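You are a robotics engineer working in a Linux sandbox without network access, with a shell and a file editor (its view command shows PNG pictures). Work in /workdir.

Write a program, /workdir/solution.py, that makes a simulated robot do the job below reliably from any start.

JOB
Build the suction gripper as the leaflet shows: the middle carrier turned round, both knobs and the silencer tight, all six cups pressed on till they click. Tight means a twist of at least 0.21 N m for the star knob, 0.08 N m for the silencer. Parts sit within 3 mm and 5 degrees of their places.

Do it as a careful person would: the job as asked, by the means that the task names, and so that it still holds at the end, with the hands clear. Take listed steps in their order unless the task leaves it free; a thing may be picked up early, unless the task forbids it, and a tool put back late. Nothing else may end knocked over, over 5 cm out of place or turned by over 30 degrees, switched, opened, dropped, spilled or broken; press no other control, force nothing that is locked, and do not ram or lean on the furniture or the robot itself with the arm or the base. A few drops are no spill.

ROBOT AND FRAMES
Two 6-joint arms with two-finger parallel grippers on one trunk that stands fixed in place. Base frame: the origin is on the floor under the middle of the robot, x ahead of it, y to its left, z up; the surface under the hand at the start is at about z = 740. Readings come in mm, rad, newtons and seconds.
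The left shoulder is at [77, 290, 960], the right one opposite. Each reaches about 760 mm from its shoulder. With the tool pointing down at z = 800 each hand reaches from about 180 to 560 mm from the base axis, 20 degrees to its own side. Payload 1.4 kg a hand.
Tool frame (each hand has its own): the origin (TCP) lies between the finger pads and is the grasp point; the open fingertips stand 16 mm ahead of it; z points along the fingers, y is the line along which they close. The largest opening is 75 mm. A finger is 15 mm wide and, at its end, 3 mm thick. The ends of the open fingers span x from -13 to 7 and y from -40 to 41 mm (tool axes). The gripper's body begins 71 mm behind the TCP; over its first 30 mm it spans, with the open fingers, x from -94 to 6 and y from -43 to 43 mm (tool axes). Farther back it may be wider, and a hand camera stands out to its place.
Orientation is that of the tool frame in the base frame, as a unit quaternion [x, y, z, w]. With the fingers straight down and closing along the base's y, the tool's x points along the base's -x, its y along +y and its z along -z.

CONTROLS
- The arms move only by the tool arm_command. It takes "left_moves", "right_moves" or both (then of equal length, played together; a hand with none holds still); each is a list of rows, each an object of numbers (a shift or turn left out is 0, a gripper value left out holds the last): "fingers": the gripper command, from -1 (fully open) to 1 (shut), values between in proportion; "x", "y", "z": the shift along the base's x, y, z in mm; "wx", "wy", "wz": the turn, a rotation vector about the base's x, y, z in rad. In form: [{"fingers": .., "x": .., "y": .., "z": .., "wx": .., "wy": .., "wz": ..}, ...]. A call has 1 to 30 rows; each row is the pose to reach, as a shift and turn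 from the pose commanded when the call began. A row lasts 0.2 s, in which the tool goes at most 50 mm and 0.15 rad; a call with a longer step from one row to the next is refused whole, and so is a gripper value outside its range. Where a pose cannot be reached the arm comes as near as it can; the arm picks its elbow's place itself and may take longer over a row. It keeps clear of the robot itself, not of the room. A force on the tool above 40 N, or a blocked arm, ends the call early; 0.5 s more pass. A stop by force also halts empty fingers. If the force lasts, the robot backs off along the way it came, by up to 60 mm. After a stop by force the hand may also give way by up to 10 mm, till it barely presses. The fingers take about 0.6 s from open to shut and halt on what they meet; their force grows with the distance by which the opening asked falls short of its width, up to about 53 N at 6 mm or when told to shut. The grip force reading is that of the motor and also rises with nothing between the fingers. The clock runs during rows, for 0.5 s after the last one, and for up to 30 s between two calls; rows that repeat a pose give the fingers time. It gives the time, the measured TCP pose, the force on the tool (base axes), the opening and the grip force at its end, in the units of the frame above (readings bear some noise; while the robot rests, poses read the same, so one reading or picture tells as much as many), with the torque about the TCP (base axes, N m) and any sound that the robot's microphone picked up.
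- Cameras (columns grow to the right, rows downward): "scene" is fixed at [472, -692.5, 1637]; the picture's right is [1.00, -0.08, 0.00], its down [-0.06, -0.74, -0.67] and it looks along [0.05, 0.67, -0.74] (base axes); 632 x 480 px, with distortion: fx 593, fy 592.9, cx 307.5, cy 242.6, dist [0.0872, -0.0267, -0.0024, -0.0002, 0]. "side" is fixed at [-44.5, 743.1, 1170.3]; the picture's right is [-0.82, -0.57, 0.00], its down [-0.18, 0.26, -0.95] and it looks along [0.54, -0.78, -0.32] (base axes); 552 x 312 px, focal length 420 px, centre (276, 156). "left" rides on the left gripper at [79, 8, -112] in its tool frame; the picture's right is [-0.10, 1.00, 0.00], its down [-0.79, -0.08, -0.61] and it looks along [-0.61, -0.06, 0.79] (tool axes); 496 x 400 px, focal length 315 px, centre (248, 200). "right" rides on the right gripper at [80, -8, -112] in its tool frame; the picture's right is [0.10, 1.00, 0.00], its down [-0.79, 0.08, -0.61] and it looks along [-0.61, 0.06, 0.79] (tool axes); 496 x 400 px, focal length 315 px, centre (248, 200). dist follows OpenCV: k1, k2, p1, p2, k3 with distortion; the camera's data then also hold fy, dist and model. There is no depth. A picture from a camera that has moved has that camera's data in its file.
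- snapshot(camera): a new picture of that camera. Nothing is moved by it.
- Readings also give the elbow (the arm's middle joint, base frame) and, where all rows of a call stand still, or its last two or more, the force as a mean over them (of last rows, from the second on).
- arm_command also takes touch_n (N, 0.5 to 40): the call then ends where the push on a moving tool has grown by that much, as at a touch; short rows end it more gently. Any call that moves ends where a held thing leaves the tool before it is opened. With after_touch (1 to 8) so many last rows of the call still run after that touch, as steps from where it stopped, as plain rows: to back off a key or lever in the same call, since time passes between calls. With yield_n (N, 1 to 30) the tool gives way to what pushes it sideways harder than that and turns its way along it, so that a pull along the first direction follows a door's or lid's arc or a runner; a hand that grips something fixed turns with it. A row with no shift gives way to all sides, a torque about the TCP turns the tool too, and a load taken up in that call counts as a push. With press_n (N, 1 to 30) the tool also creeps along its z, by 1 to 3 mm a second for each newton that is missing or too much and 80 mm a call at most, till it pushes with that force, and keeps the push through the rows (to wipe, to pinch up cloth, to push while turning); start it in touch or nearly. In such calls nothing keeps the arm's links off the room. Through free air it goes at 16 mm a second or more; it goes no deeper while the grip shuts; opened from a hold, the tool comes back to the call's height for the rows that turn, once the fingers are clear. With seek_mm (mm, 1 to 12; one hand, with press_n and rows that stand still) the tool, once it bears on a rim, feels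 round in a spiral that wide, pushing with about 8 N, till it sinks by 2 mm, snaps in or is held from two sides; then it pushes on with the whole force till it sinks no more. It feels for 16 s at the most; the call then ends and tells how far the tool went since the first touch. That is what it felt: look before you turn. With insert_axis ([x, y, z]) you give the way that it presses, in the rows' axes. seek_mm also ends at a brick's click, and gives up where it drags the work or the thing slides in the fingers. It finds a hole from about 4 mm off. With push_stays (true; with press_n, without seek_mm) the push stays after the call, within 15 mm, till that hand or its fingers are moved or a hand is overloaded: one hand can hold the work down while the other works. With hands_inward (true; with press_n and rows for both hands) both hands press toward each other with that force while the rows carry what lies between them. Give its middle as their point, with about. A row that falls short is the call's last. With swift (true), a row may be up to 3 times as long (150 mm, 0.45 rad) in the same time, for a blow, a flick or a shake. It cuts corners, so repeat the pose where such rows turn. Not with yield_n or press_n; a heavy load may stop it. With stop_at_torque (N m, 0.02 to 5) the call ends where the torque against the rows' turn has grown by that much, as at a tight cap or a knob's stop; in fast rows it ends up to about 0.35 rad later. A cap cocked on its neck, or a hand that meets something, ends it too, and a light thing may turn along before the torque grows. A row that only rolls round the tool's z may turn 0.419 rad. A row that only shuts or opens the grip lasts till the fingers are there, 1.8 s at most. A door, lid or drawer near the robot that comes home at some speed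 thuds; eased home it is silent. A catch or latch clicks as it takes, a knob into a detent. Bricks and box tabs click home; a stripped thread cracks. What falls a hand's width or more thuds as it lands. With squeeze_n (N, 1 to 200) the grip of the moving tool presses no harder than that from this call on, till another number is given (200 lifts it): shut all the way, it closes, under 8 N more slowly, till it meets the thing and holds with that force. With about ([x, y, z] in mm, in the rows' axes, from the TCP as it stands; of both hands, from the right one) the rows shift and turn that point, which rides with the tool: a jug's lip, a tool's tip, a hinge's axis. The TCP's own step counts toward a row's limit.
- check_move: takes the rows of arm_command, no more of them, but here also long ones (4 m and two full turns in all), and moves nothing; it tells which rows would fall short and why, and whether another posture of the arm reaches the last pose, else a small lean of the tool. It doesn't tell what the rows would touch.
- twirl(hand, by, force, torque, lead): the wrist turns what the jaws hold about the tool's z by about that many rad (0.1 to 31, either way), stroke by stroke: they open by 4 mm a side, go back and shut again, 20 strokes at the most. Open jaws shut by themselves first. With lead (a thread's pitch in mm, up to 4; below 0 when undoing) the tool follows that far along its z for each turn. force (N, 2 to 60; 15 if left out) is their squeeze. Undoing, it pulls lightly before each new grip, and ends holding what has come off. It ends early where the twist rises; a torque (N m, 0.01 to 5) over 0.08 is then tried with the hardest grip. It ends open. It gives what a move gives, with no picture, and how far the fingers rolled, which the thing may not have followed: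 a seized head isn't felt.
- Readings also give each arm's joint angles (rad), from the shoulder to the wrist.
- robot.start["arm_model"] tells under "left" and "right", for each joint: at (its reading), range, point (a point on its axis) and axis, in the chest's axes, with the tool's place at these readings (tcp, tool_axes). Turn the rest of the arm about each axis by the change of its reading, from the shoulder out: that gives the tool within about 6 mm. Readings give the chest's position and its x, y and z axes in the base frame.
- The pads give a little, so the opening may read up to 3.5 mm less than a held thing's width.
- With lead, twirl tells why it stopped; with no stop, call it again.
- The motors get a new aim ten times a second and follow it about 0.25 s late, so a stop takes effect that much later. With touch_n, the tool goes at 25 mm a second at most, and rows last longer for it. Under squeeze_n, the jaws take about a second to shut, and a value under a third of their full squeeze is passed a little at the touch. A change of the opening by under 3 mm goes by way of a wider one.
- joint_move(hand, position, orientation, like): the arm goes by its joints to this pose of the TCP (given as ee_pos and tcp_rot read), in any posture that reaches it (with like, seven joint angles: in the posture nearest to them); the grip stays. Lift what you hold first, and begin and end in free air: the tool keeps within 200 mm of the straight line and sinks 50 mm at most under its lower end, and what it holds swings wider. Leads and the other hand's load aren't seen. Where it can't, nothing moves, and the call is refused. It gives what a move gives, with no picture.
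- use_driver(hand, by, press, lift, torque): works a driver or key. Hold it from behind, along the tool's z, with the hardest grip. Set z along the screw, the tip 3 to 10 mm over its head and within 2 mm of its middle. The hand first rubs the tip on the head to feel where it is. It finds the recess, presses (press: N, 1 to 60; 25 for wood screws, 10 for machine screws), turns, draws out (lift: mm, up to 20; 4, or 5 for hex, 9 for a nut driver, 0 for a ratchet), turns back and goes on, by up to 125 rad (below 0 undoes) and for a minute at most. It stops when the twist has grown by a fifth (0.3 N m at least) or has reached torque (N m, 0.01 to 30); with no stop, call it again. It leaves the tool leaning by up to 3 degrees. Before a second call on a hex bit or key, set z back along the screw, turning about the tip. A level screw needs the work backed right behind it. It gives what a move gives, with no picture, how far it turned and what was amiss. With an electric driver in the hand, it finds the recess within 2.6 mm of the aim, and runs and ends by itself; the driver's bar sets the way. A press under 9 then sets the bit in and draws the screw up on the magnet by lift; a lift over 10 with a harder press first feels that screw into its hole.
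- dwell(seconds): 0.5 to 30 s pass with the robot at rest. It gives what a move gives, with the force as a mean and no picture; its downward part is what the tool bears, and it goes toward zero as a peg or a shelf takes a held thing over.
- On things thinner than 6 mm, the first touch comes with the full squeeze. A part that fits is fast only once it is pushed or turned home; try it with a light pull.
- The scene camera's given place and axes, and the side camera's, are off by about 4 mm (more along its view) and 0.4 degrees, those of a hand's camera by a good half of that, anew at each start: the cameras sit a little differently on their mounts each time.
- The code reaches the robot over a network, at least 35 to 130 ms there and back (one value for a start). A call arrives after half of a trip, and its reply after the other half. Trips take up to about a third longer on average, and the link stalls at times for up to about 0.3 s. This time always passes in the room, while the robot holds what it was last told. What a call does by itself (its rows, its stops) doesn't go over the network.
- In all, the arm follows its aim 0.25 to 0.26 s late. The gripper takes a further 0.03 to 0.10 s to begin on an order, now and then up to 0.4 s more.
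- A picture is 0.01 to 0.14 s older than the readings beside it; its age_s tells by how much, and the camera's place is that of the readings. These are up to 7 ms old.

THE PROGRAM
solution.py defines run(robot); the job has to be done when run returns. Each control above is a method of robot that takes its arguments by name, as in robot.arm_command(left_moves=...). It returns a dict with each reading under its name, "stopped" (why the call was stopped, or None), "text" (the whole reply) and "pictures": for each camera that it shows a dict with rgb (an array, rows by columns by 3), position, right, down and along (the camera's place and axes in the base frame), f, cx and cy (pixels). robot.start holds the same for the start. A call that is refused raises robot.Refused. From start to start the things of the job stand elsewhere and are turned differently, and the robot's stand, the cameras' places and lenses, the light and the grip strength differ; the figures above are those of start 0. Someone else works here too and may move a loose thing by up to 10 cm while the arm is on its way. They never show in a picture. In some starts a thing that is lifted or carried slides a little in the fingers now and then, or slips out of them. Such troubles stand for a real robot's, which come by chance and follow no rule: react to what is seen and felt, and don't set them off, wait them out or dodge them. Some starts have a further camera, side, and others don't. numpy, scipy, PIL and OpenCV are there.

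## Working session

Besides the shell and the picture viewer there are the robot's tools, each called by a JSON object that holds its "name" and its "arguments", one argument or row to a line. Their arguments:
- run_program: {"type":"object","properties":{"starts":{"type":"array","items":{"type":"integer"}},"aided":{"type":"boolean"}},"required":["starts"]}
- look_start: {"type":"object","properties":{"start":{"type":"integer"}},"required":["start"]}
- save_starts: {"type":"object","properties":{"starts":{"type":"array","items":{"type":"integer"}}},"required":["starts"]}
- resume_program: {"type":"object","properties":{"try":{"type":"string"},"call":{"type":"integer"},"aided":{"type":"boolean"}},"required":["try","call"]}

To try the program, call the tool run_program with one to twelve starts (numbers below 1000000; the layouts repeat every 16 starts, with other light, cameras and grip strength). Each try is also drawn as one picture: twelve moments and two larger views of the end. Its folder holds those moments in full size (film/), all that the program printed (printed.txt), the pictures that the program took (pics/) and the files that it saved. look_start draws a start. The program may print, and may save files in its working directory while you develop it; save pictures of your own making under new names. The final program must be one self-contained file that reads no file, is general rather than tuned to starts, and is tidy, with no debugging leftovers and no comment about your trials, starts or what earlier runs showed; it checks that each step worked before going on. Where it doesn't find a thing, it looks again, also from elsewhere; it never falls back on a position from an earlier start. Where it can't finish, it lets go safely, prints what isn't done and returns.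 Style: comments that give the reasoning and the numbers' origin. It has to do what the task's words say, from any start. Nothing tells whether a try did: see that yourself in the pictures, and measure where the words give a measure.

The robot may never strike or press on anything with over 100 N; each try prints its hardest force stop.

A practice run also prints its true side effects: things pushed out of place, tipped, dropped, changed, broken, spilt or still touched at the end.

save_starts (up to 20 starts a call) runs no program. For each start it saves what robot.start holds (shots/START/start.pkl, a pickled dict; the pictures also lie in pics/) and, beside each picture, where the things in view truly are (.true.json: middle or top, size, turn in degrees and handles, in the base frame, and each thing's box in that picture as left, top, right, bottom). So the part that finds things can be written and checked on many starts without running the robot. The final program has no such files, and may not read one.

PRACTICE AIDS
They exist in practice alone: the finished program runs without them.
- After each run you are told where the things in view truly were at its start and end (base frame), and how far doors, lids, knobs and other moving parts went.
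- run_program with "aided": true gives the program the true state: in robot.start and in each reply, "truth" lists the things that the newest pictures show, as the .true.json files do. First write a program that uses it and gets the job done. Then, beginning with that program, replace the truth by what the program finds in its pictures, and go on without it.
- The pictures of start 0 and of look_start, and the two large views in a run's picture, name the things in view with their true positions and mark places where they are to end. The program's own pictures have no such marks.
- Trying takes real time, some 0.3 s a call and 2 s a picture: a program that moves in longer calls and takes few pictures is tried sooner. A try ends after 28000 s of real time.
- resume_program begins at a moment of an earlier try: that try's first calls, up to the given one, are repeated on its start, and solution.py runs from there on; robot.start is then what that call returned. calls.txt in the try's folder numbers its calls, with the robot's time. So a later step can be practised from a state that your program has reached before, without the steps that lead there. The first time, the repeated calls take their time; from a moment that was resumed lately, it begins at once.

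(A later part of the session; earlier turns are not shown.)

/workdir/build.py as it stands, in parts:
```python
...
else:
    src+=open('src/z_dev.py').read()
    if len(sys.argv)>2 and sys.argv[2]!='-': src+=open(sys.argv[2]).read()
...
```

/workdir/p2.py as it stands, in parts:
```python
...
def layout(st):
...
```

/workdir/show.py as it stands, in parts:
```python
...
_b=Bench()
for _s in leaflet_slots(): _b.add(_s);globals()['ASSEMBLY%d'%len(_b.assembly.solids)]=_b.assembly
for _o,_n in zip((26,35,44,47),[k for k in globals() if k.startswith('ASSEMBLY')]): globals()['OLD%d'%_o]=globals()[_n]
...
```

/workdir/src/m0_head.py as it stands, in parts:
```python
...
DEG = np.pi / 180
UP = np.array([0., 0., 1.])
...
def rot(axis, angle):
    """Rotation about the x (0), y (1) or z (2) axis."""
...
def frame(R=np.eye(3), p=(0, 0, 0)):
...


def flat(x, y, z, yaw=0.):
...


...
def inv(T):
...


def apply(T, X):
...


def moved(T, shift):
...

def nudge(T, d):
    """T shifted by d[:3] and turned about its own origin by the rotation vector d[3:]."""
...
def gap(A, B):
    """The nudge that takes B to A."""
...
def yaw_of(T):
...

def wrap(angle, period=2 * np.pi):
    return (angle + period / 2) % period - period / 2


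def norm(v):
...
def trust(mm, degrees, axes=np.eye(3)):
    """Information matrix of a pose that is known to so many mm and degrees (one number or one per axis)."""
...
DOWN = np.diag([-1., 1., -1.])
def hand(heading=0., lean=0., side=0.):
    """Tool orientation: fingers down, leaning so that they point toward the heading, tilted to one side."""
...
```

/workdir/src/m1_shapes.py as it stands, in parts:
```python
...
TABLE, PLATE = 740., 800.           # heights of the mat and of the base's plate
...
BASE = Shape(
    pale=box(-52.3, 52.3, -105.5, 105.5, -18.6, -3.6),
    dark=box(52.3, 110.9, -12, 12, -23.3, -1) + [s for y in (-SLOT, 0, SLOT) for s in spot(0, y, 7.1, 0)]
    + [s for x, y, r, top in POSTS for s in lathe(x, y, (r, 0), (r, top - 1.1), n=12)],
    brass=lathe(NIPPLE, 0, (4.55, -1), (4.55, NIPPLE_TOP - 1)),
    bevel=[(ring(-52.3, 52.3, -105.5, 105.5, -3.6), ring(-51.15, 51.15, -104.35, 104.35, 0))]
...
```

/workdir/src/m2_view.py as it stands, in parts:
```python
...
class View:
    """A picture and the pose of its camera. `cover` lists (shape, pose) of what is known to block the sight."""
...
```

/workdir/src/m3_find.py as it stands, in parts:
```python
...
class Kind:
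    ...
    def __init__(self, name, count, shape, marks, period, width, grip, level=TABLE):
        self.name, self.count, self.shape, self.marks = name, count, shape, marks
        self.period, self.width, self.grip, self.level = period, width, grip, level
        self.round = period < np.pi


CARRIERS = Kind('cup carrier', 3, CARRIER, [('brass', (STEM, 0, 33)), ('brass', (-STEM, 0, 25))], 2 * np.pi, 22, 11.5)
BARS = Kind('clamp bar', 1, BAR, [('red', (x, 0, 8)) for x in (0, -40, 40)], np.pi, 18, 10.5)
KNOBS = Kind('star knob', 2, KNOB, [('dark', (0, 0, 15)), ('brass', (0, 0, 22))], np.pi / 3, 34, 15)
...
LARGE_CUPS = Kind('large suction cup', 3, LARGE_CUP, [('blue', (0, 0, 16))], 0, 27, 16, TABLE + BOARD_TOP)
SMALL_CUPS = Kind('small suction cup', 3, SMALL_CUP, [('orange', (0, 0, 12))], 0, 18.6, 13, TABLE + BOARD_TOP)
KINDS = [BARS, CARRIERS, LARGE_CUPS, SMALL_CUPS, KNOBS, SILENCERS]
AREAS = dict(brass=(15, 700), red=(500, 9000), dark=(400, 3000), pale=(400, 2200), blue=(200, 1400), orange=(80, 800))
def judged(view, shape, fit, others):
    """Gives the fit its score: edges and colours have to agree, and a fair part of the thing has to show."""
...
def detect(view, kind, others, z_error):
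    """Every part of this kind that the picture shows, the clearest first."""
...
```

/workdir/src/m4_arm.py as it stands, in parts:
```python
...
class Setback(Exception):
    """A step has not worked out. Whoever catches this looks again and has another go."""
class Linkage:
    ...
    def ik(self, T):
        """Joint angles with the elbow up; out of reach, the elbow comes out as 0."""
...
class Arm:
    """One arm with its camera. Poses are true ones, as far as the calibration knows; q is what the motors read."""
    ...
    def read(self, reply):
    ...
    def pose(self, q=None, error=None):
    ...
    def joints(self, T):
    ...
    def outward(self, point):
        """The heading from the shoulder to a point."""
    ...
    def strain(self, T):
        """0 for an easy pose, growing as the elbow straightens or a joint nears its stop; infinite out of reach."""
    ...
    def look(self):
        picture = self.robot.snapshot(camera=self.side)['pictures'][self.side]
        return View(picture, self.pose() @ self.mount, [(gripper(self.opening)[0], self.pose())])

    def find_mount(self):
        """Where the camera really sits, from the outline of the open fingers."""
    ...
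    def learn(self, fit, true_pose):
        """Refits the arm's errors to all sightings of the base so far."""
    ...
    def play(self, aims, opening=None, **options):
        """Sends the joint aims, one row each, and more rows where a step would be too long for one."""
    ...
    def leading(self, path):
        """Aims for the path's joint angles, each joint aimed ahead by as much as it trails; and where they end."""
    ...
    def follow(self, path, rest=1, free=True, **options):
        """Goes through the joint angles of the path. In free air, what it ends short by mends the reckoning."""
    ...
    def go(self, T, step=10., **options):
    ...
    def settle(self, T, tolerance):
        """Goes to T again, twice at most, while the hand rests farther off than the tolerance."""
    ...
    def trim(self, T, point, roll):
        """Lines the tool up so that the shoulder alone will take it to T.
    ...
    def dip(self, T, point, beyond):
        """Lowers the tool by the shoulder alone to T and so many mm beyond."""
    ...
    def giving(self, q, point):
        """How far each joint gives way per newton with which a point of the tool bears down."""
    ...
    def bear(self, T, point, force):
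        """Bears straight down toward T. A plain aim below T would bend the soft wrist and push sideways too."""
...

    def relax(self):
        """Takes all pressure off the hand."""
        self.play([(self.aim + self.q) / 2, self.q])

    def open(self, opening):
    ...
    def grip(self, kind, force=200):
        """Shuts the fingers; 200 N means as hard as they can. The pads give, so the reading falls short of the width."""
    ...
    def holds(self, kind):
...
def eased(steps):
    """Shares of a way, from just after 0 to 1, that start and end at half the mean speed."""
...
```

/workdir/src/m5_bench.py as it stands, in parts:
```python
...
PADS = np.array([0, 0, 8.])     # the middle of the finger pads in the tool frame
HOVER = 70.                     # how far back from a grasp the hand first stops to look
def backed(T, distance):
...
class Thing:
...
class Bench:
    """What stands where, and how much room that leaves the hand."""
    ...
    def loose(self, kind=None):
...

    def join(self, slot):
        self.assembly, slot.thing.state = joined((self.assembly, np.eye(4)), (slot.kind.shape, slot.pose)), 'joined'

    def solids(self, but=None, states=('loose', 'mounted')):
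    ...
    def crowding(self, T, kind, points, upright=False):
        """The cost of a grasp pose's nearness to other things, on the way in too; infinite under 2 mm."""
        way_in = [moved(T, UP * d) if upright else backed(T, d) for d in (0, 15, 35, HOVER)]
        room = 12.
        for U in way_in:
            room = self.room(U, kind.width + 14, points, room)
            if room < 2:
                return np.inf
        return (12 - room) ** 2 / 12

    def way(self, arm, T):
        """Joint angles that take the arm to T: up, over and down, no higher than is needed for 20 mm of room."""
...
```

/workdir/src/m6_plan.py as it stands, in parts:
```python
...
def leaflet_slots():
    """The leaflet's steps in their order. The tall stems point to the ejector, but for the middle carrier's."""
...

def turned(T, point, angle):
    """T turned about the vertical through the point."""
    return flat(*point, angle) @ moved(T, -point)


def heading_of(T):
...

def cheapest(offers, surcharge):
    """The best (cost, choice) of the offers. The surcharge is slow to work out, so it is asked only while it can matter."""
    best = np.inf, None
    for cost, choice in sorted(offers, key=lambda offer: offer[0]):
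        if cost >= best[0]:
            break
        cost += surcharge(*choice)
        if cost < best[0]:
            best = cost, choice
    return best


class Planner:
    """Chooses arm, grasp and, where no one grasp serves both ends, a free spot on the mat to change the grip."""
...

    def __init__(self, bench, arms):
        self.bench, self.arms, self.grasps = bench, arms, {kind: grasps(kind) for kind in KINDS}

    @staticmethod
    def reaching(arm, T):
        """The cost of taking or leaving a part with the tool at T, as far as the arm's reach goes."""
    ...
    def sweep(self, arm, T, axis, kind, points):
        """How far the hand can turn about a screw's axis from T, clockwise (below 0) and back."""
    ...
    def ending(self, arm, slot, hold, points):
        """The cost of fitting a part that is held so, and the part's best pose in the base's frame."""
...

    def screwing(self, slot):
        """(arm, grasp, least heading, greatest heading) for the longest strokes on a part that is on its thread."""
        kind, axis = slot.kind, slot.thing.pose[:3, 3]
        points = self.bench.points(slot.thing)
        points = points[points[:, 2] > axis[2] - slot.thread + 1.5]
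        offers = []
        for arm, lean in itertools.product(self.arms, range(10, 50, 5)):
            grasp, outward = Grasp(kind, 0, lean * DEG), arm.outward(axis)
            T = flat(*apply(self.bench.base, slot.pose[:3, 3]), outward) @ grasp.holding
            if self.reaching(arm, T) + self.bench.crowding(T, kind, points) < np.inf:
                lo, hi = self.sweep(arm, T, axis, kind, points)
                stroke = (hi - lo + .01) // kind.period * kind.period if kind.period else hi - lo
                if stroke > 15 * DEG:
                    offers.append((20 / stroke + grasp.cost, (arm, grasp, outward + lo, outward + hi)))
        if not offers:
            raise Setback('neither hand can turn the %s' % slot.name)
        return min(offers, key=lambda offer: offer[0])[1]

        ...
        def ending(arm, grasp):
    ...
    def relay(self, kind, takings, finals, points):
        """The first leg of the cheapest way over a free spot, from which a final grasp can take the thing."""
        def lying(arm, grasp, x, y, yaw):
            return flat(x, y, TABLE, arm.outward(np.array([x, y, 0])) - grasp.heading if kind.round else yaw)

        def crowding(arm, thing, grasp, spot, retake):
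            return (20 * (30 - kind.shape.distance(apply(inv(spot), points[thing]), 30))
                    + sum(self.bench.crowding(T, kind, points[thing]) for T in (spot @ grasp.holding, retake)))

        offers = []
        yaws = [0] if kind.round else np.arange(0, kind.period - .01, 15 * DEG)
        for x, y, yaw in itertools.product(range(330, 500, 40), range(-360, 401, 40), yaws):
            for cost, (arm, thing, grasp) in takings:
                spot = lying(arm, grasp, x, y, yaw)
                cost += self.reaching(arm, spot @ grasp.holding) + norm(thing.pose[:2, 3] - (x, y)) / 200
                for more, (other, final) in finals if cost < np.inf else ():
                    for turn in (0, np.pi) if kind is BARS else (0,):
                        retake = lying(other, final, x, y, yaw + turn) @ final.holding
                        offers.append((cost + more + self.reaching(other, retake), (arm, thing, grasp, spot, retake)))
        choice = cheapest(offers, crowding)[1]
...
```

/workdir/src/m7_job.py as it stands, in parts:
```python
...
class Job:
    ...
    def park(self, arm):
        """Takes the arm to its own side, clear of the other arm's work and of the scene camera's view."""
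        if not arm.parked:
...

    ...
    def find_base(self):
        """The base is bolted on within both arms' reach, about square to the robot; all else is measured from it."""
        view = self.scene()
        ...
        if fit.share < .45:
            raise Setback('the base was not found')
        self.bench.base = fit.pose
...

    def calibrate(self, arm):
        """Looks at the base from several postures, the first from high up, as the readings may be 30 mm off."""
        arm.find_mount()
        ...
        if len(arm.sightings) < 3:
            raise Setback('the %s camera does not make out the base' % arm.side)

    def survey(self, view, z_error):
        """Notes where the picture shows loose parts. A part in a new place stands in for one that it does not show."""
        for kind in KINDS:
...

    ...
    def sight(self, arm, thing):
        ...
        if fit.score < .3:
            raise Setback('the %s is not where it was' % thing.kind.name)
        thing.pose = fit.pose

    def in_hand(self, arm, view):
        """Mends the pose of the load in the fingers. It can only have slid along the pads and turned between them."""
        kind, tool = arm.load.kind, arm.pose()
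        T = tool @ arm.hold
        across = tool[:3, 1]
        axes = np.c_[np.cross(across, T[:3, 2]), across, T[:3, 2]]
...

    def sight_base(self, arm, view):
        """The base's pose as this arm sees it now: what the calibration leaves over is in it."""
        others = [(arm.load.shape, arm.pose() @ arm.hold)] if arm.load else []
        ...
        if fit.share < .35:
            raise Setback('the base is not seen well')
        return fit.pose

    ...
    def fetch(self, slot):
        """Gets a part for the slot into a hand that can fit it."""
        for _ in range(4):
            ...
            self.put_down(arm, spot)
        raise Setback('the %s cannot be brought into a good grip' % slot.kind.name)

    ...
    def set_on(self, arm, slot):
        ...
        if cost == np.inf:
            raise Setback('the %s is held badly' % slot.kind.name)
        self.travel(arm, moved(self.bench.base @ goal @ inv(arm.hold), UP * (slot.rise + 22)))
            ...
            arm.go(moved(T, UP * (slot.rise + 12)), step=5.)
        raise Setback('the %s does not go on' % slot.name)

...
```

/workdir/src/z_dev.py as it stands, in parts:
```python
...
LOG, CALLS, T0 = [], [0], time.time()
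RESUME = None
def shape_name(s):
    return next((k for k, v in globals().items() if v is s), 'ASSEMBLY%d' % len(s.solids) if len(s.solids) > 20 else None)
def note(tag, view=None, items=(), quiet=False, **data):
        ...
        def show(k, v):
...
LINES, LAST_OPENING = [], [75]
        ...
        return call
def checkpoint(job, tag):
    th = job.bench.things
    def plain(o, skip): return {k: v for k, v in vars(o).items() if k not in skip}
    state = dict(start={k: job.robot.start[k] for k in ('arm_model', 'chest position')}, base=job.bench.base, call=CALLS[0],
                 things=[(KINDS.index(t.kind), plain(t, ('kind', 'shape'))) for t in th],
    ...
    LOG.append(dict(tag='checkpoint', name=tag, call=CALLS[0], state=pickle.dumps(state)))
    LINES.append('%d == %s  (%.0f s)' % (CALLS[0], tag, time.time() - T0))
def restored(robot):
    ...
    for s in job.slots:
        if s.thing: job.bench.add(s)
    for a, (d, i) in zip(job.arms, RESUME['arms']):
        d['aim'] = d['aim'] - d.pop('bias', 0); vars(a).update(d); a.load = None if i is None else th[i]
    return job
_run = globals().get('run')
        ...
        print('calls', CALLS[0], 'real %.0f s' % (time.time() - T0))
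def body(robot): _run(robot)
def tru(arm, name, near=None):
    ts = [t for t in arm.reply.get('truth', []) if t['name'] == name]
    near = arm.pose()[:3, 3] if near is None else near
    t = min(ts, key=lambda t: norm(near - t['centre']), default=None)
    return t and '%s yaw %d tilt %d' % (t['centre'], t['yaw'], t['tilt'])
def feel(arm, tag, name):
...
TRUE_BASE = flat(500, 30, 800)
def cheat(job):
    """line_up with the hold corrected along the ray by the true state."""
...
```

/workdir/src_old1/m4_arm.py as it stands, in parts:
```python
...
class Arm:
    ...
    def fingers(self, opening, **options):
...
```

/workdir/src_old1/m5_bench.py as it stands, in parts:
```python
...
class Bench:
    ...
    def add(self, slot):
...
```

```bash
cd /workdir && rm src/m7_job.py && cat > src/m7_work.py <<'EOF'


# ---------------------------------------------------------------- looking round, taking and leaving

class Workplace:
    """The two arms at the bench. Only one of them works at a time."""

    def __init__(self, robot):
        self.robot, self.bench = robot, Bench()
        self.arms = [Arm(robot, side) for side in ('left', 'right')]
        self.planner = Planner(self.bench, self.arms)

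    # -------- getting about

    def park(self, arm):
        """Takes the arm to its own side, clear of the other arm's work and of the scene camera's view."""
        if not arm.parked:
            T = flat(250, 450 if arm.side == 'left' else -450, 980) @ frame(DOWN)
            if self.bench.base is not None:
                arm.follow(self.bench.way(arm, T))
            else:
                arm.read(self.robot.joint_move(hand=arm.side, position=T[:3, 3].tolist(), orientation=[0, 1, 0, 0]))
                arm.aim = arm.links.ik(T)
            arm.parked = True

    def travel(self, arm, T, opening=None):
        for other in self.arms:
            if other is not arm:
                self.park(other)
        arm.follow(self.bench.way(arm, T), rest=2, opening=opening)

    # -------- seeing

    def scene(self):
        for arm in self.arms:
            self.park(arm)
        return View(self.robot.snapshot(camera='scene')['pictures']['scene'])

    def find_base(self):
        """The base is bolted on within both arms' reach, about square to the robot; all else is measured from it."""
        view = self.scene()
        guesses = [flat(500, 0, PLATE, yaw * DEG) for yaw in range(-12, 13, 4)]
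        fit = view.search(BASE, guesses, 130., trust((80, 80, .01), (.01, .01, 10)))
        note('base', view, [(BASE, fit)])  #dev
        if fit.share < .45:
            raise Setback('the base was not found')
        self.bench.base = fit.pose
        self.survey(view, .01)

    def calibrate(self, arm):
        """Looks at the base from several postures, the first from high up, as the readings may be 30 mm off."""
        arm.find_mount()
        middle = self.bench.base[:3, 3]
        for k, (back, lean, roll, distance) in enumerate([(30, 25, 0, 140), (0, 30, 70, 110), (0, 30, -70, 110),
                                                          (0, 45, 0, 110), (70, 12, 0, 110)]):
            heading = arm.outward(middle)
            T = backed(frame(hand(heading, lean * DEG) @ rot(2, roll * DEG), middle - back * rot(2, heading)[:, 0]), distance)
            if arm.strain(T) == np.inf:
                note('calibrate skipped', k=k)  #dev
                continue
            self.travel(arm, T)
            view, first = arm.look(), not arm.sightings
            guesses = [nudge(self.bench.base, np.r_[0, 0, dz, 0, 0, a * DEG])
                       for dz in ((-20, 0, 20) if first else (0,)) for a in ((-4, 0, 4) if k < 3 else (0,))]
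            fit = view.search(BASE, guesses, 70. if first else 25., trust(20, 4), slack=5 if first else 3, prior=self.bench.base)
            note('calibrate', view, [(BASE, fit)], gap=gap(fit.pose, self.bench.base))  #dev
            if fit.share > .5:
                arm.learn(fit, self.bench.base)
        if len(arm.sightings) < 3:
            raise Setback('the %s camera does not make out the base' % arm.side)

    def survey(self, view, z_error):
        """Notes where the picture shows loose parts. A part in a new place stands in for one that it does not show."""
        for kind in KINDS:
            unseen, strangers = self.bench.loose(kind), []
            if not unseen and not self.bench.lacks(kind):
                continue
            fits = detect(view, kind, self.bench.solids(states=('mounted',)), z_error)
            note('survey ' + kind.name, view, [(kind.shape, f) for f in fits])  #dev
            for fit in fits:
                same = [t for t in unseen if norm(t.pose[:3, 3] - fit.pose[:3, 3]) < 15]
                if same:
                    same[0].pose = fit.pose
                    unseen.remove(same[0])
                else:
                    strangers.append(fit)
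            for fit in strangers:
                if self.bench.lacks(kind):
                    self.bench.things.append(Thing(kind, fit.pose))
                elif unseen:
                    thing = min(unseen, key=lambda t: norm(t.pose[:3, 3] - fit.pose[:3, 3]))
                    thing.pose = fit.pose
                    unseen.remove(thing)

    def hunt(self, kind):
        """Looks with the hand cameras, on both sides of the base, till no part of this kind is unaccounted for."""
        arms = self.arms if kind in (BARS, CARRIERS) else self.arms[::-1]
        for arm, (x, y) in itertools.product(arms, [(440, 190), (540, 190), (440, 330), (370, 20)]):
            if self.bench.lacks(kind):
                at = np.array([x, y if arm.side == 'left' else -y, TABLE])
                self.travel(arm, backed(frame(hand(arm.outward(at), 15 * DEG), at), 190), 75)
                self.survey(arm.look(), 1.5)

    def sight(self, arm, thing, either_way):
        """Looks at a loose thing from close by and mends its pose. From afar a carrier's two ends look much alike."""
        view, kind, others = arm.look(), thing.kind, self.bench.solids(thing)
        turns = [0] if not kind.period else [-20, 0, 20] if kind.round else [-8, -4, 0, 4, 8]
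        fits = []
        for flip in (0, 180) if either_way else (0,):
            guesses = [flat(*thing.pose[:3, 3], yaw_of(thing.pose) + (a + flip) * DEG) for a in turns]
            fit = view.search(kind.shape, guesses, 12., trust((8, 8, 2), (.4, .4, 15)), others, slack=2)
            fits.append(judged(view, kind.shape, fit, others))
        fit = max(fits, key=lambda f: f.score)
        note('sight', view, [(kind.shape, f) for f in sorted(fits, key=lambda f: -f.score)], gap=gap(fit.pose, thing.pose))  #dev
        if fit.score < .3:
            self.bench.things.remove(thing)
            raise Setback('the %s is not where it was' % kind.name)
        thing.pose = fit.pose

    def in_hand(self, arm, view):
        """Mends the pose of the load in the fingers. It can only have slid along the pads and turned between them.

        One picture tells a small part's tilt badly, so the tilt at the grip stands unless another fits clearly better.
        """
        kind, tool = arm.load.kind, arm.pose()
        if not arm.holds(kind):
            raise Setback('the %s has slipped out of the fingers' % kind.name)
        T, across = tool @ arm.hold, tool[:3, 1]
        axes = np.c_[np.cross(across, T[:3, 2]), across, T[:3, 2]]
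        pads = frame(tool[:3, :3], apply(tool, PADS))
        spins, spin = ([-20, 0, 20], 20) if kind is KNOBS else ([0], 1)

        def search(tips, reach, information, prior):
            guesses = [pads @ frame(rot(1, a * DEG)) @ inv(pads) @ T @ flat(0, 0, 0, b * DEG) for a in tips for b in spins]
            return judged(view, kind.shape, view.search(kind.shape, guesses, reach, information, slack=1, prior=prior), ())

        firm = search([0], 4., trust((2, .4, 2), (.7, .7, spin), axes), tool @ arm.gripped)
        slid = search([0, -6, 6, -14, 14], 10., trust((5, .4, 5), (1, 8, spin), axes), T)
        fit = slid if slid.merit > 1.1 * firm.merit else firm
        note('in hand', view, [(kind.shape, fit), (kind.shape, firm if fit is slid else slid)], slid=fit is slid, gap=gap(fit.pose, T))  #dev
        if fit.score < .2:
            raise Setback('the %s is not made out in the fingers' % kind.name)
        arm.hold = inv(tool) @ fit.pose
        if fit is slid:
            arm.gripped = arm.hold

    def sight_base(self, arm, view):
        """The base's pose as this arm sees it now: what the calibration leaves over is in it."""
        shape, base, others = self.bench.assembly, self.bench.base, self.bench.solids(states=('mounted',))[1:]
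        if arm.load:
            others.append((arm.load.shape, arm.pose() @ arm.hold))
        fit = view.search(shape, [base], 6., trust(3, .5), others, slack=1)
        if fit.share < .62:     # a right fit mostly has more
            guesses = [moved(base, d * view.pose[:3, 2]) for d in (-5, 0, 5)]
            fit = max(fit, view.search(shape, guesses, 15., trust(5, .7), others, prior=base), key=lambda f: f.merit)
        note('base', view, [(shape, fit)], gap=gap(fit.pose, base))  #dev
        if fit.share < .35:
            raise Setback('the base is not seen well')
        return fit.pose

    # -------- taking and leaving

    def pick(self, arm, thing, grasp):
        """Takes the thing, unless a closer look shows that this grasp will not do."""
        kind, T = thing.kind, thing.pose @ grasp.closing
        self.travel(arm, backed(T, HOVER), kind.opening)
        for distance in (22, 0):
            before, planned = thing.pose, T
            self.sight(arm, thing, kind is CARRIERS and distance > 0)
            T = moved(T, thing.pose[:3, 3] - before[:3, 3]) if kind.round else thing.pose @ grasp.closing
            if (norm(gap(T, planned)[3:]) > 20 * DEG
                    or arm.strain(T) + self.bench.crowding(T, kind, self.bench.points(thing)) == np.inf):
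                return False
            arm.go(backed(T, distance))
        arm.settle(T, 2.5)
        # The pads centre and square the part; only the hand's miss in their own plane stays in the hold.
        miss = inv(T) @ arm.pose()
        note('taking', miss=gap(arm.pose(), T))  #dev
        held = grasp.holding @ frame(rot(1, np.arcsin(miss[0, 2])), miss[:3, 3] * [1, 0, 1])
        arm.grip(kind)
        arm.load, thing.state = thing, 'held'
        arm.hold = arm.gripped = inv(flat(0, 0, 0, -grasp.heading * kind.round) @ held)
        arm.go(moved(arm.pose(), UP * 25), step=6.)
        self.in_hand(arm, arm.look())
        return True

    def let_go(self, arm, kind):
        """Opens the fingers and draws them back. With any pressure left, the hand would dip as it opens."""
        arm.relax()
        arm.open(kind.opening)
        arm.load = None
        arm.go(backed(arm.pose(), 45), step=8.)

    def put_down(self, arm, spot):
        thing = arm.load
        if thing.kind.round:
            spot = flat(*spot[:3, 3], arm.outward(spot[:3, 3]) - heading_of(inv(arm.hold)))
        self.travel(arm, moved(spot @ inv(arm.hold), UP * 25))
        self.in_hand(arm, arm.look())
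        arm.go(moved(spot @ inv(arm.hold), -UP * 4), step=5., free=False)
        note('down', miss=gap(arm.pose() @ arm.hold, spot))  #dev
        left = arm.pose() @ arm.hold
        thing.pose, thing.state = flat(*left[:2, 3], TABLE, yaw_of(left)), 'loose'
        self.let_go(arm, thing.kind)

    def fetch(self, slot):
        """Gets a part for the slot into a hand that can fit it."""
        if not self.bench.loose(slot.kind):
            self.hunt(slot.kind)
        for _ in range(6):
            plan = self.planner.plan(slot, self.bench.loose(slot.kind))
            if not plan:
                raise Setback('no %s is seen within reach' % slot.kind.name)
            arm, thing, grasp, spot = plan
            note('plan', side=arm.side, at=thing.pose[:2, 3], lean=grasp.lean / DEG, tilt=np.arcsin(grasp.closing[2, 1]) / DEG, along=grasp.along, spot=spot is not None and spot[:2, 3])  #dev
            if self.pick(arm, thing, grasp):
                if spot is None:
                    return arm
                self.put_down(arm, spot)
        raise Setback('the %s cannot be brought into a good grip' % slot.kind.name)
EOF
cat > src/m8_job.py <<'EOF'


# ---------------------------------------------------------------- the job

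PITCH = 1.25        # of the studs' threads, and about that of the silencer's
SQUEEZE = 35.       # with this grip the fingers slip before a thread can suffer: at 1 N m on a knob, 0.4 on the silencer
DRAG = .23          # the joints' friction adds up to 0.16 N m to the twist that is read; the rest is margin


def height_over(view, shape, T, seat):
    """How high a round part stands over its seat, if it is on the seat's axis.

    A picture tells direction far better than distance, so the part is slid along the line of sight onto that axis.
    """
    eye, middle = apply(inv(seat), [view.pose[:3, 3], apply(T, shape.middle)])
    ray = middle - eye
    return eye[2] - ray[2] * (eye[:2] @ ray[:2]) / (ray[:2] @ ray[:2]) - shape.middle[2]


class Job(Workplace):
    def __init__(self, robot):
        super().__init__(robot)
        self.slots = leaflet_slots()

    # -------- setting parts on

    def line_up(self, arm, goal):
        """Looks at load and base together: the tool pose at which the load would sit at the goal, and its height now."""
        view, kind = arm.look(), arm.load.kind
        self.in_hand(arm, view)
        seat, load = self.sight_base(arm, view) @ goal, arm.pose() @ arm.hold
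        height = gap(load, seat)[2]
        if kind.round:
            seat = seat @ flat(0, 0, 0, yaw_of(inv(seat) @ load))
            height = (height + height_over(view, kind.shape, load, seat)) / 2
        note('off', off=gap(load, seat), height=height)  #dev
        return seat @ inv(arm.hold), height

    def lower(self, arm, slot, T):
        """From just above its pins, stud or stem, lowers the load toward its seat, where the tool would be at T."""
        touching, foot = moved(T, UP * slot.rise), arm.hold[:3, 3]
        arm.trim(touching, foot, not slot.kind.round)
        arm.dip(touching, foot, 6. if slot.kind.round else 8.)
        note('dipped', miss=gap(arm.pose() @ arm.hold, touching @ arm.hold))  #dev
        if slot.kind.round:
            arm.bear(moved(T, UP * min(slot.thread, slot.rise - 6)), foot, 4.)
        elif gap(touching, arm.pose())[2] > 3:      # a long part that stands on a pin would be prised round in the fingers
            arm.go(moved(T, -UP * 7), step=3., free=False, rest=2)
        note('lowered', miss=gap(arm.pose() @ arm.hold, T @ arm.hold))  #dev

    def press_home(self, arm, slot, goal, T, height):
        """Presses a cup that has found its stem till it clicks. From 20 N on, the fingers would slide down the cup."""
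        for force in (8., 12., 16.):
            if not arm.clicked and height < slot.rise - 1.5:
                arm.bear(T, arm.hold[:3, 3], force)
                arm.relax()
                T, height = self.line_up(arm, goal)
        return arm.clicked or height < 1

    def set_on(self, arm, slot):
        """Brings the load onto its pins, stud or stem. How far ahead a small part is, is least sure, so tries vary that."""
        kind = slot.kind
        cost, goal = self.planner.ending(arm, slot, arm.hold, self.bench.points())
        if cost == np.inf:
            raise Setback('the %s is held badly' % kind.name)
        self.travel(arm, moved(self.bench.base @ goal @ inv(arm.hold), UP * (slot.rise + 22)))
        checkpoint(self, 'above ' + slot.name)  #dev
        T, _ = self.line_up(arm, goal)
        arm.clicked = False
        for ahead in (0, 0, -1.5, 1.5, -3, 3, 0, 0):
            arm.go(arm.pose(arm.joints(moved(T, UP * slot.rise)) - [0, .012, 0, 0, 0, 0]), step=4.)     # some 5 mm above
            T, _ = self.line_up(arm, goal)
            self.lower(arm, slot, moved(T, ahead * kind.round * rot(2, heading_of(T))[:, 0]))
            arm.relax()
            T, height = self.line_up(arm, goal)
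            if self.press_home(arm, slot, goal, T, height) if kind in CUPS else height < slot.thread + 1.8:
                return goal
            arm.go(moved(T, UP * (slot.rise + 12)), step=5.)
        raise Setback('the %s does not go on' % slot.name)

    def gauge(self, arm, slot):
        """Looks at a mounted part: its pose as this arm sees it, and how high it stands over its seat."""
        view, thing, shape = arm.look(), slot.thing, slot.kind.shape
        shift = self.sight_base(arm, view) @ inv(self.bench.base)
        seat = shift @ self.bench.base @ slot.pose
        others = [(other, shift @ T) for other, T in self.bench.solids(thing, ('mounted',))]
        spins, spin = ([-20, 0, 20], 20) if slot.kind is KNOBS else ([0], 1)
        guesses = [shift @ thing.pose @ flat(0, 0, 0, a * DEG) for a in spins]
        fit = judged(view, shape, view.search(shape, guesses, 5., trust((1, 1, 3), (.5, .5, spin)), others, slack=1), others)
        height = height_over(view, shape, fit.pose, seat) if slot.kind.round else gap(fit.pose, seat)[2]
        note('gauge', view, [(shape, fit)], gap=gap(fit.pose, shift @ thing.pose), height=height)  #dev
        if fit.score < .2 or norm(gap(fit.pose, seat)[:2]) > 3:
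            raise Setback('the %s is not seen in its place' % slot.name)
        seen = seat @ flat(0, 0, height, yaw_of(inv(seat) @ fit.pose))
        thing.pose = inv(shift) @ seen
        return seen, height

    def mount(self, slot):
        """Fetches a part, sets it on, lets go and checks that it has stayed."""
        if not slot.thing:
            arm = self.fetch(slot)
            goal = self.set_on(arm, slot)
            slot.thing = thing = arm.load
            thing.pose, thing.state = moved(self.bench.base @ goal, UP * slot.thread), 'mounted'
            if slot.twist:      # a first turn under a light push, so that the thread holds it
                T, axis = arm.pose(), apply(arm.pose(), arm.hold[:3, 3])
                angle = self.planner.sweep(arm, T, axis, slot.kind, self.planner.around(slot))[0]
                arm.twist(T, axis, 0., max(angle, -60 * DEG), push=3.)
            self.let_go(arm, slot.kind)
        else:
            arm = self.visit(slot)
        if self.gauge(arm, slot)[1] > slot.thread + 2.5:
            raise Setback('the %s stands too high' % slot.name)
        if not slot.kind.round:
            self.bench.join(slot)

    def visit(self, slot):
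        """Takes a hand to where its camera has a good view of a slot."""
        at = apply(self.bench.base, slot.pose[:3, 3])
        arm = self.arms[slot.pose[1, 3] < 0]
        self.travel(arm, backed(frame(hand(arm.outward(at), 30 * DEG), at), 100), 75)
        return arm

    # -------- screwing

    def screw(self, slot, leave=0.):
        """Turns a part down its thread stroke by stroke, till it is tight or only so many mm are left."""
        kind = slot.kind
        arm, grasp, lo, hi = self.planner.screwing(slot)
        heading, seen = np.clip(arm.outward(slot.thing.pose[:3, 3]), lo, hi), slot.thing.pose
        note('screw', side=arm.side, lean=grasp.lean / DEG, lo=lo / DEG, hi=hi / DEG)  #dev
        self.travel(arm, backed(flat(*seen[:3, 3], heading) @ grasp.holding, HOVER), kind.opening)
        for distance in (22, 0):
            seen, _ = self.gauge(arm, slot)
            arm.go(backed(flat(*seen[:3, 3], heading) @ grasp.holding, distance))
        for _ in range(int(3 * slot.thread / PITCH * 2 * np.pi / (hi - lo))):
            seen, height = self.gauge(arm, slot)
            if leave and height < leave + .1:
                return self.let_go(arm, kind)
            T, axis = flat(*seen[:3, 3]) @ grasp.holding, seen[:3, 3]
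            # The pads have to meet two lobes of a star each, or their squeeze would turn it.
            start = hi + .1 - (hi + .1 - yaw_of(seen)) % kind.period if kind.period else hi
            end = max(lo, start - (height - leave) / PITCH * 2 * np.pi) if leave else lo
            arm.follow([arm.joints(turned(T, axis, a)) for a in heading + (start - heading) * eased(abs(start - heading) / .17)])
            arm.grip(kind, SQUEEZE)
            heading, tight = self.stroke(arm, slot, T, axis, start, end, height)
            slot.thing.pose = slot.thing.pose @ flat(0, 0, 0, heading - start)
            if tight and height < 1.5:
                return self.let_go(arm, kind)
            arm.relax()
            arm.open(kind.opening)
        raise Setback('the %s does not get tight' % slot.name)

    @staticmethod
    def stroke(arm, slot, T, axis, start, end, height):
        """One clockwise stroke: the heading that it ends at, and whether the part has come tight.

        The soft wrist winds up by 0.1 rad for 1 N m, so near the seat the twist is read after each such step.
        """
        steps = int((start - end) / .1) + 1 if height < 1 else 1
        for a, b in itertools.pairwise(np.linspace(start, end, steps + 1)):
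            twist = arm.twist(T, axis, a, b, push=3. * (height > slot.thread - .6))
            feel(arm, 'twist', slot.kind.name)  #dev
            if twist > slot.twist + DRAG:
                twist = arm.twist(T, axis, b, b - .03)      # a mere catch would give way now
                feel(arm, 'twist more', slot.kind.name)  #dev
                if twist > slot.twist + DRAG:
                    return heading_of(arm.pose()), True
        return end, False

    # -------- the whole

    def clear_hands(self):
        """After a setback: draws both hands clear, and puts down what they still hold."""
        for arm in self.arms:
            thing = arm.load
            if thing and thing.state == 'held' and not arm.holds(thing.kind):
                self.bench.things.remove(thing)
            if thing and thing.state == 'held' and arm.holds(thing.kind):
                arm.go(moved(arm.pose(), UP * 30), step=6.)
                self.put_down(arm, self.planner.refuge(arm))
            elif not arm.parked:
                arm.relax()
                arm.open(min(75, arm.opening + 14))
                arm.load = None
                arm.go(backed(arm.pose(), 45), step=8.)

    def attempt(self, step, *arguments):
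        """Does a step; after a setback it looks the bench over and tries again, five times at the most."""
        for tries in range(5):
            try:
                if tries and self.bench.base is not None:
                    self.clear_hands()
                    self.survey(self.scene(), .01)
                return step(*arguments)
            except (Setback, self.robot.Refused) as trouble:
                print('Setback: %s.' % trouble)
                note('SETBACK', why=str(trouble))  #dev
        raise Setback('five tries have failed')

    def steps(self):
        """The leaflet's order. One knob alone would lever the bar up, so the first waits just short of its seat."""
        right, left, silencer = (slot for slot in self.slots if slot.twist)
        yield 'find the base', self.find_base
        for arm in self.arms[::-1]:
            yield 'calibrate the %s arm' % arm.side, self.calibrate, arm
        for kind in KINDS:
            yield 'look for each %s' % kind.name, self.hunt, kind
        for slot in self.slots:
            yield 'fit the ' + slot.name, self.mount, slot
            if slot is right:
                yield 'run the right knob down', self.screw, right, .6
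            for screwed in [left, right, left] if slot is left else [silencer] * (slot is silencer):
                yield 'tighten the ' + screwed.name, self.screw, screwed

    def work(self):
        steps = list(self.steps())
        try:
            while steps:
                checkpoint(self, steps[0][0], len(steps))  #dev
                self.attempt(*steps[0][1:])
                del steps[0]
            print('The suction gripper is built.')
        except Setback:
            print('Not done: %s.' % ', '.join(step[0] for step in steps))
            self.clear_hands()
        for arm in self.arms:
            self.park(arm)


def run(robot):
    Job(robot).work()
EOF
python3 - <<'EOF'
import re
def sub(f,a,b,n=1):
    s=open(f).read(); assert s.count(a)>=1,(f,a); open(f,'w').write(s.replace(a,b) if n==0 else s.replace(a,b,n))
sub('src/m3_find.py',"        self.round = period < np.pi\n","        self.round, self.opening = period < np.pi, width + 14       # 7 mm to spare on each side\n")
sub('src/m3_find.py',"KINDS = [BARS","CUPS = LARGE_CUPS, SMALL_CUPS\nKINDS = [BARS")
sub('src/m5_bench.py',"kind.width + 14","kind.opening",0)
sub('src/m6_plan.py',"kind.width + 14","kind.opening",0)
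sub('src/m5_bench.py',"    def join(self, slot):","    def lacks(self, kind):\n        return sum(t.kind is kind for t in self.things) < kind.count\n\n    def join(self, slot):")
s=open('src/m6_plan.py').read()
t=s[s.index('def turned('):s.index('def cheapest(')]
sub('src/m6_plan.py',t,'')
sub('src/m0_head.py','def wrap(',t+'def wrap(')
sub('src/m6_plan.py',"""        points = self.bench.points(slot.thing)
        points = points[points[:, 2] > axis[2] - slot.thread + 1.5]
        offers = []
""","""        points, offers = self.around(slot), []
""")
sub('src/m6_plan.py',"    def screwing(self, slot):",'''    def around(self, slot):
        """The points that can be in the way of fingers at a mounted part."""
        points = self.bench.points(slot.thing)
        return points[points[:, 2] > PLATE + slot.pose[2, 3] + 1.5]

    def screwing(self, slot):''')
sub('src/m6_plan.py',"""        def crowding(arm, thing, grasp, spot, retake):
            return (20 * (30 - kind.shape.distance(apply(inv(spot), points[thing]), 30))
                    + sum(self.bench.crowding(T, kind, points[thing]) for T in (spot @ grasp.holding, retake)))
""","""        def crowding(arm, thing, grasp, spot, retake):
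            return self.squeezing_in(kind, spot, [spot @ grasp.holding, retake], points[thing])
""")
sub('src/m6_plan.py',"for x, y, yaw in itertools.product(range(330, 500, 40), range(-360, 401, 40), yaws):","for (x, y), yaw in itertools.product(self.SPOTS, yaws):")
sub('src/m6_plan.py',"\n\n    def __init__(self, bench, arms):","\n    SPOTS = list(itertools.product(range(330, 500, 40), range(-360, 401, 40)))\n\n    def __init__(self, bench, arms):")
open('src/m6_plan.py','a').write('''
    def squeezing_in(self, kind, spot, tools, points):
        """The cost of a spot's nearness to other things, and of that of the tool poses that go with it."""
        return (20 * (30 - kind.shape.distance(apply(inv(spot), points), 30))
                + sum(self.bench.crowding(T, kind, points) for T in tools))

    def refuge(self, arm):
        """A free spot nearby for the load as it is held."""
        held, points, offers = inv(arm.hold), self.bench.points(), []
        for x, y in self.SPOTS:
            spot = flat(x, y, TABLE, arm.outward(np.array([x, y, 0])) - heading_of(held))
            offers.append((self.reaching(arm, spot @ held) + norm(arm.pose()[:2, 3] - (x, y)) / 200, (spot,)))
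        choice = cheapest(offers, lambda spot: self.squeezing_in(arm.load.kind, spot, [spot @ held], points))[1]
        if not choice:
            raise Setback('there is no room to put the %s down' % arm.load.kind.name)
        return choice[0]
''')
sub('src/m4_arm.py','    def relax(self):','''    def twist(self, T, axis, start, end, push=0.):
        """Turns the tool, as T turned about the vertical through a point, and gives the clockwise twist in N m."""
        path = [self.joints(turned(T, axis, a)) for a in np.linspace(start, end, int(abs(end - start) / .11) + 2)[1:]]
        foot = apply(inv(T), axis)
        aims = [aim + push * self.giving(q, foot) for aim, q in zip(self.leading(path)[0], path)]
        self.play(aims + aims[-1:])
        return self.reply[self.side + '_ft_torque'][2]

    def relax(self):''')
# dev harness
sub('src/z_dev.py',"def checkpoint(job, tag):","def checkpoint(job, tag, left=None):\n    if left is not None: LEFT[0] = left")
sub('src/z_dev.py',"base=job.bench.base, call=CALLS[0],","base=job.bench.base, call=CALLS[0], left=LEFT[0],")
sub('src/z_dev.py',"RESUME = None\n","RESUME, LEFT = None, [0]\n")
sub('src/z_dev.py',"        if s.thing: job.bench.add(s)","        if s.thing and s.thing.state == 'joined': job.bench.join(s)")
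sub('src/z_dev.py',"        d['aim'] = d['aim'] - d.pop('bias', 0); vars(a)","        vars(a)")
sub('src/z_dev.py',"def body(robot): _run(robot)","""def body(robot):
    if not RESUME: return _run(robot)
    job = restored(robot); steps = list(job.steps())[-RESUME['left']:]
    job.steps = lambda: steps
    job.work()""")
s=open('src/z_dev.py').read(); open('src/z_dev.py','w').write(s[:s.index('def cheat(job)')])
sub('src/z_dev.py',"    LINES.append('%d == %s  (%.0f s)' % (CALLS[0], tag, time.time() - T0))","    LINES.append('%d == %s  (%.0f s, clock %.0f)' % (CALLS[0], tag, time.time() - T0, max(a.reply['clock'] for a in job.arms)))")
sub('show.py',"for _s in leaflet_slots(): _b.add(_s);","for _s in leaflet_slots()[:4]: _s.thing=Thing(_s.kind,None);_b.join(_s);")
EOF
python3 --version; cat > p3.py <<'EOF'
import dv
from p2 import *
dv.note=lambda *a,**k:None
for st in map(int,sys.argv[1:]):
    arms,b=layout(st);P=Planner(b,arms);print('layout',st)
    for slot in leaflet_slots():
        out=[];t0=time.time()
        for leg in range(3):
            p=P.plan(slot,b.loose(slot.kind))
            if not p: out.append('NONE');break
            a,t,g,spot=p
            out.append('%s h%d l%d s%d a%d'%(a.side[0],wrap(g.heading+yaw_of(t.pose))/DEG,round(g.lean/DEG),round(np.arcsin(g.closing[2,1])/DEG),g.along))
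            if spot is None:
                c,goal=P.ending(a,slot,inv(g.holding),b.points(t));T=b.base@goal@g.holding
                out.append('end %.1f h%d'%(c,heading_of(T)/DEG))
                t.pose=b.base@goal;t.state='mounted';slot.thing=t
                if slot.twist:
                    a2,g2,lo,hi=P.screwing(slot);out.append('first %d screw %s l%d %d'%(P.sweep(a,T,t.pose[:3,3],slot.kind,P.around(slot))[0]/DEG,a2.side,g2.lean/DEG,(hi-lo)/DEG))
                if not slot.kind.round: b.join(slot)
                break
            t.pose=spot;out.append('-> %d %d %d'%(*spot[:2,3],yaw_of(spot)/DEG))
        print('  ',slot.name,'|',' '.join(out),'| %.0fs'%(time.time()-t0))
EOF
export OMP_NUM_THREADS=1; python3 p3.py 0
```

```text
Python 3.13.15
layout 0
   right carrier | l h-22 l30 s0 a0 end 0.8 h0 | 1s
   middle carrier | l h17 l20 s0 a0 -> 410 320 90 l h-90 l20 s0 a0 end 0.0 h0 | 3s
   left carrier | l h9 l10 s-21 a0 end 2.3 h0 | 1s
   clamp bar | l h-83 l25 s0 a0 end 0.8 h-90 | 1s
   right knob | r h-39 l20 s0 a0 end 0.0 h28 first -84 screw right l20 169 | 1s
   left knob | r h73 l40 s0 a0 end 0.0 h43 first -35 screw left l20 179 | 1s
   silencer | r h-21 l40 s0 a0 end 6.3 h31 first -14 screw left l40 80 | 0s
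   left large cup | r h-51 l30 s0 a0 end 0.0 h43 | 4s
   middle large cup | r h88 l35 s0 a0 end 0.0 h34 | 2s
   right large cup | r h-51 l15 s0 a0 end 0.0 h34 | 1s
   left small cup | l h-31 l35 s0 a0 end 0.0 h-24 | 4s
   middle small cup | r h88 l30 s0 a0 end 0.0 h39 | 3s
   right small cup | r h88 l30 s0 a0 end 0.0 h29 | 1s
```

```bash
cd /workdir && export OMP_NUM_THREADS=1; (python3 p3.py 1 2 3 4 5 6 7 > /tmp/pa.txt 2>&1 &) ; python3 p3.py 8 9 10 11 12 13 14 15 > /tmp/pb.txt 2>&1; sleep 5; cat /tmp/pa.txt /tmp/pb.txt | grep -E "layout|NONE|silencer|Error|->" | cut -c1-150; python3 build.py dev
```

```text
layout 1
   middle carrier | l h-8 l20 s0 a0 -> 490 240 74 l h-104 l20 s0 a0 end 0.0 h0 | 2s
   left knob | r h-7 l20 s10 a0 -> 370 -40 -80 l h-80 l20 s0 a0 end 0.0 h-22 first -89 screw left l20 179 | 2s
   silencer | r h6 l25 s0 a0 -> 370 -80 -64 l h-64 l40 s0 a0 end 0.0 h-26 first -40 screw left l40 80 | 1s
layout 2
   middle carrier | l h22 l20 s0 a0 -> 370 280 90 l h-90 l20 s0 a0 end 0.0 h0 | 3s
   silencer | r h-13 l45 s0 a0 -> 370 0 -55 l h-55 l40 s0 a0 end 0.0 h-26 first -40 screw left l40 80 | 1s
layout 3
   middle carrier | l h-8 l20 s0 a0 -> 410 360 105 l h-75 l20 s0 a0 end 0.0 h0 | 2s
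   silencer | r h-83 l40 s0 a0 end 5.5 h31 first -14 screw left l40 80 | 0s
layout 4
   middle carrier | l h18 l20 s0 a0 -> 450 360 90 l h-90 l20 s0 a0 end 0.0 h0 | 3s
   silencer | r h-18 l40 s0 a0 end 5.8 h31 first -14 screw left l35 50 | 0s
layout 5
   middle carrier | l h2 l20 s0 a0 -> 490 240 74 l h-104 l20 s0 a0 end 0.0 h0 | 2s
   silencer | r h-81 l20 s0 a0 -> 370 -240 10 l h-69 l40 s0 a0 end 0.0 h-26 first -40 screw left l40 80 | 1s
layout 6
   middle carrier | l h-6 l20 s0 a0 -> 410 280 90 l h-90 l20 s0 a0 end 0.0 h0 | 2s
   silencer | r h-74 l40 s0 a0 end 5.8 h31 first -14 screw left l40 80 | 0s
layout 7
   middle carrier | l h20 l20 s0 a0 -> 490 280 90 l h-90 l20 s0 a0 end 0.0 h0 | 4s
   silencer | r h-59 l40 s0 a0 end 5.5 h31 first -14 screw left l40 80 | 0s
layout 8
   middle carrier | l h34 l20 s0 a0 -> 370 320 90 l h-90 l20 s0 a0 end 0.0 h0 | 2s
   silencer | r h-31 l30 s0 a0 -> 490 -160 -1 l h-41 l40 s0 a0 end 0.0 h-26 first -40 screw left l40 80 | 1s
layout 9
   middle carrier | l h0 l20 s0 a0 -> 410 280 90 l h-90 l20 s0 a0 end 0.0 h0 | 3s
   silencer | r h-5 l40 s0 a0 end 5.5 h31 first -14 screw left l35 50 | 0s
layout 10
   middle carrier | l h35 l20 s0 a0 -> 370 240 74 l h-104 l20 s0 a0 end 0.0 h0 | 3s
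   left knob | r h-2 l20 s10 a0 -> 370 -80 -24 l h-24 l20 s0 a0 end 0.0 h-22 first -89 screw left l20 179 | 2s
   silencer | r h0 l30 s0 a0 -> 370 -80 -64 l h-64 l40 s0 a0 end 0.0 h-26 first -40 screw left l40 80 | 1s
layout 11
   middle carrier | l h2 l20 s0 a0 -> 490 280 90 l h-90 l20 s0 a0 end 0.0 h0 | 2s
   silencer | r h-88 l40 s0 a0 end 5.8 h31 first -14 screw left l40 80 | 0s
layout 12
   middle carrier | l h-31 l20 s0 a0 -> 490 240 74 l h-104 l20 s0 a0 end 0.0 h0 | 2s
   silencer | r h-35 l40 s0 a0 end 5.5 h31 first -14 screw left l40 80 | 0s
layout 13
   middle carrier | l h-13 l20 s0 a0 -> 450 240 74 l h-104 l20 s0 a0 end 0.0 h0 | 2s
   silencer | r h-30 l25 s0 a0 -> 370 -240 -49 l h-49 l40 s0 a0 end 0.0 h-26 first -40 screw left l40 80 | 1s
layout 14
   middle carrier | l h24 l20 s0 a0 -> 450 360 90 l h-90 l20 s0 a0 end 0.0 h0 | 3s
   silencer | r h-31 l40 s0 a0 end 5.5 h31 first -14 screw left l40 80 | 0s
layout 15
   middle carrier | l h-13 l20 s0 a0 -> 410 320 90 l h-90 l20 s0 a0 end 0.0 h0 | 2s
   silencer | r h-88 l20 s0 a0 -> 330 -80 39 l h-120 l40 s0 a0 end 0.0 h-26 first -40 screw left l40 79 | 1s
```

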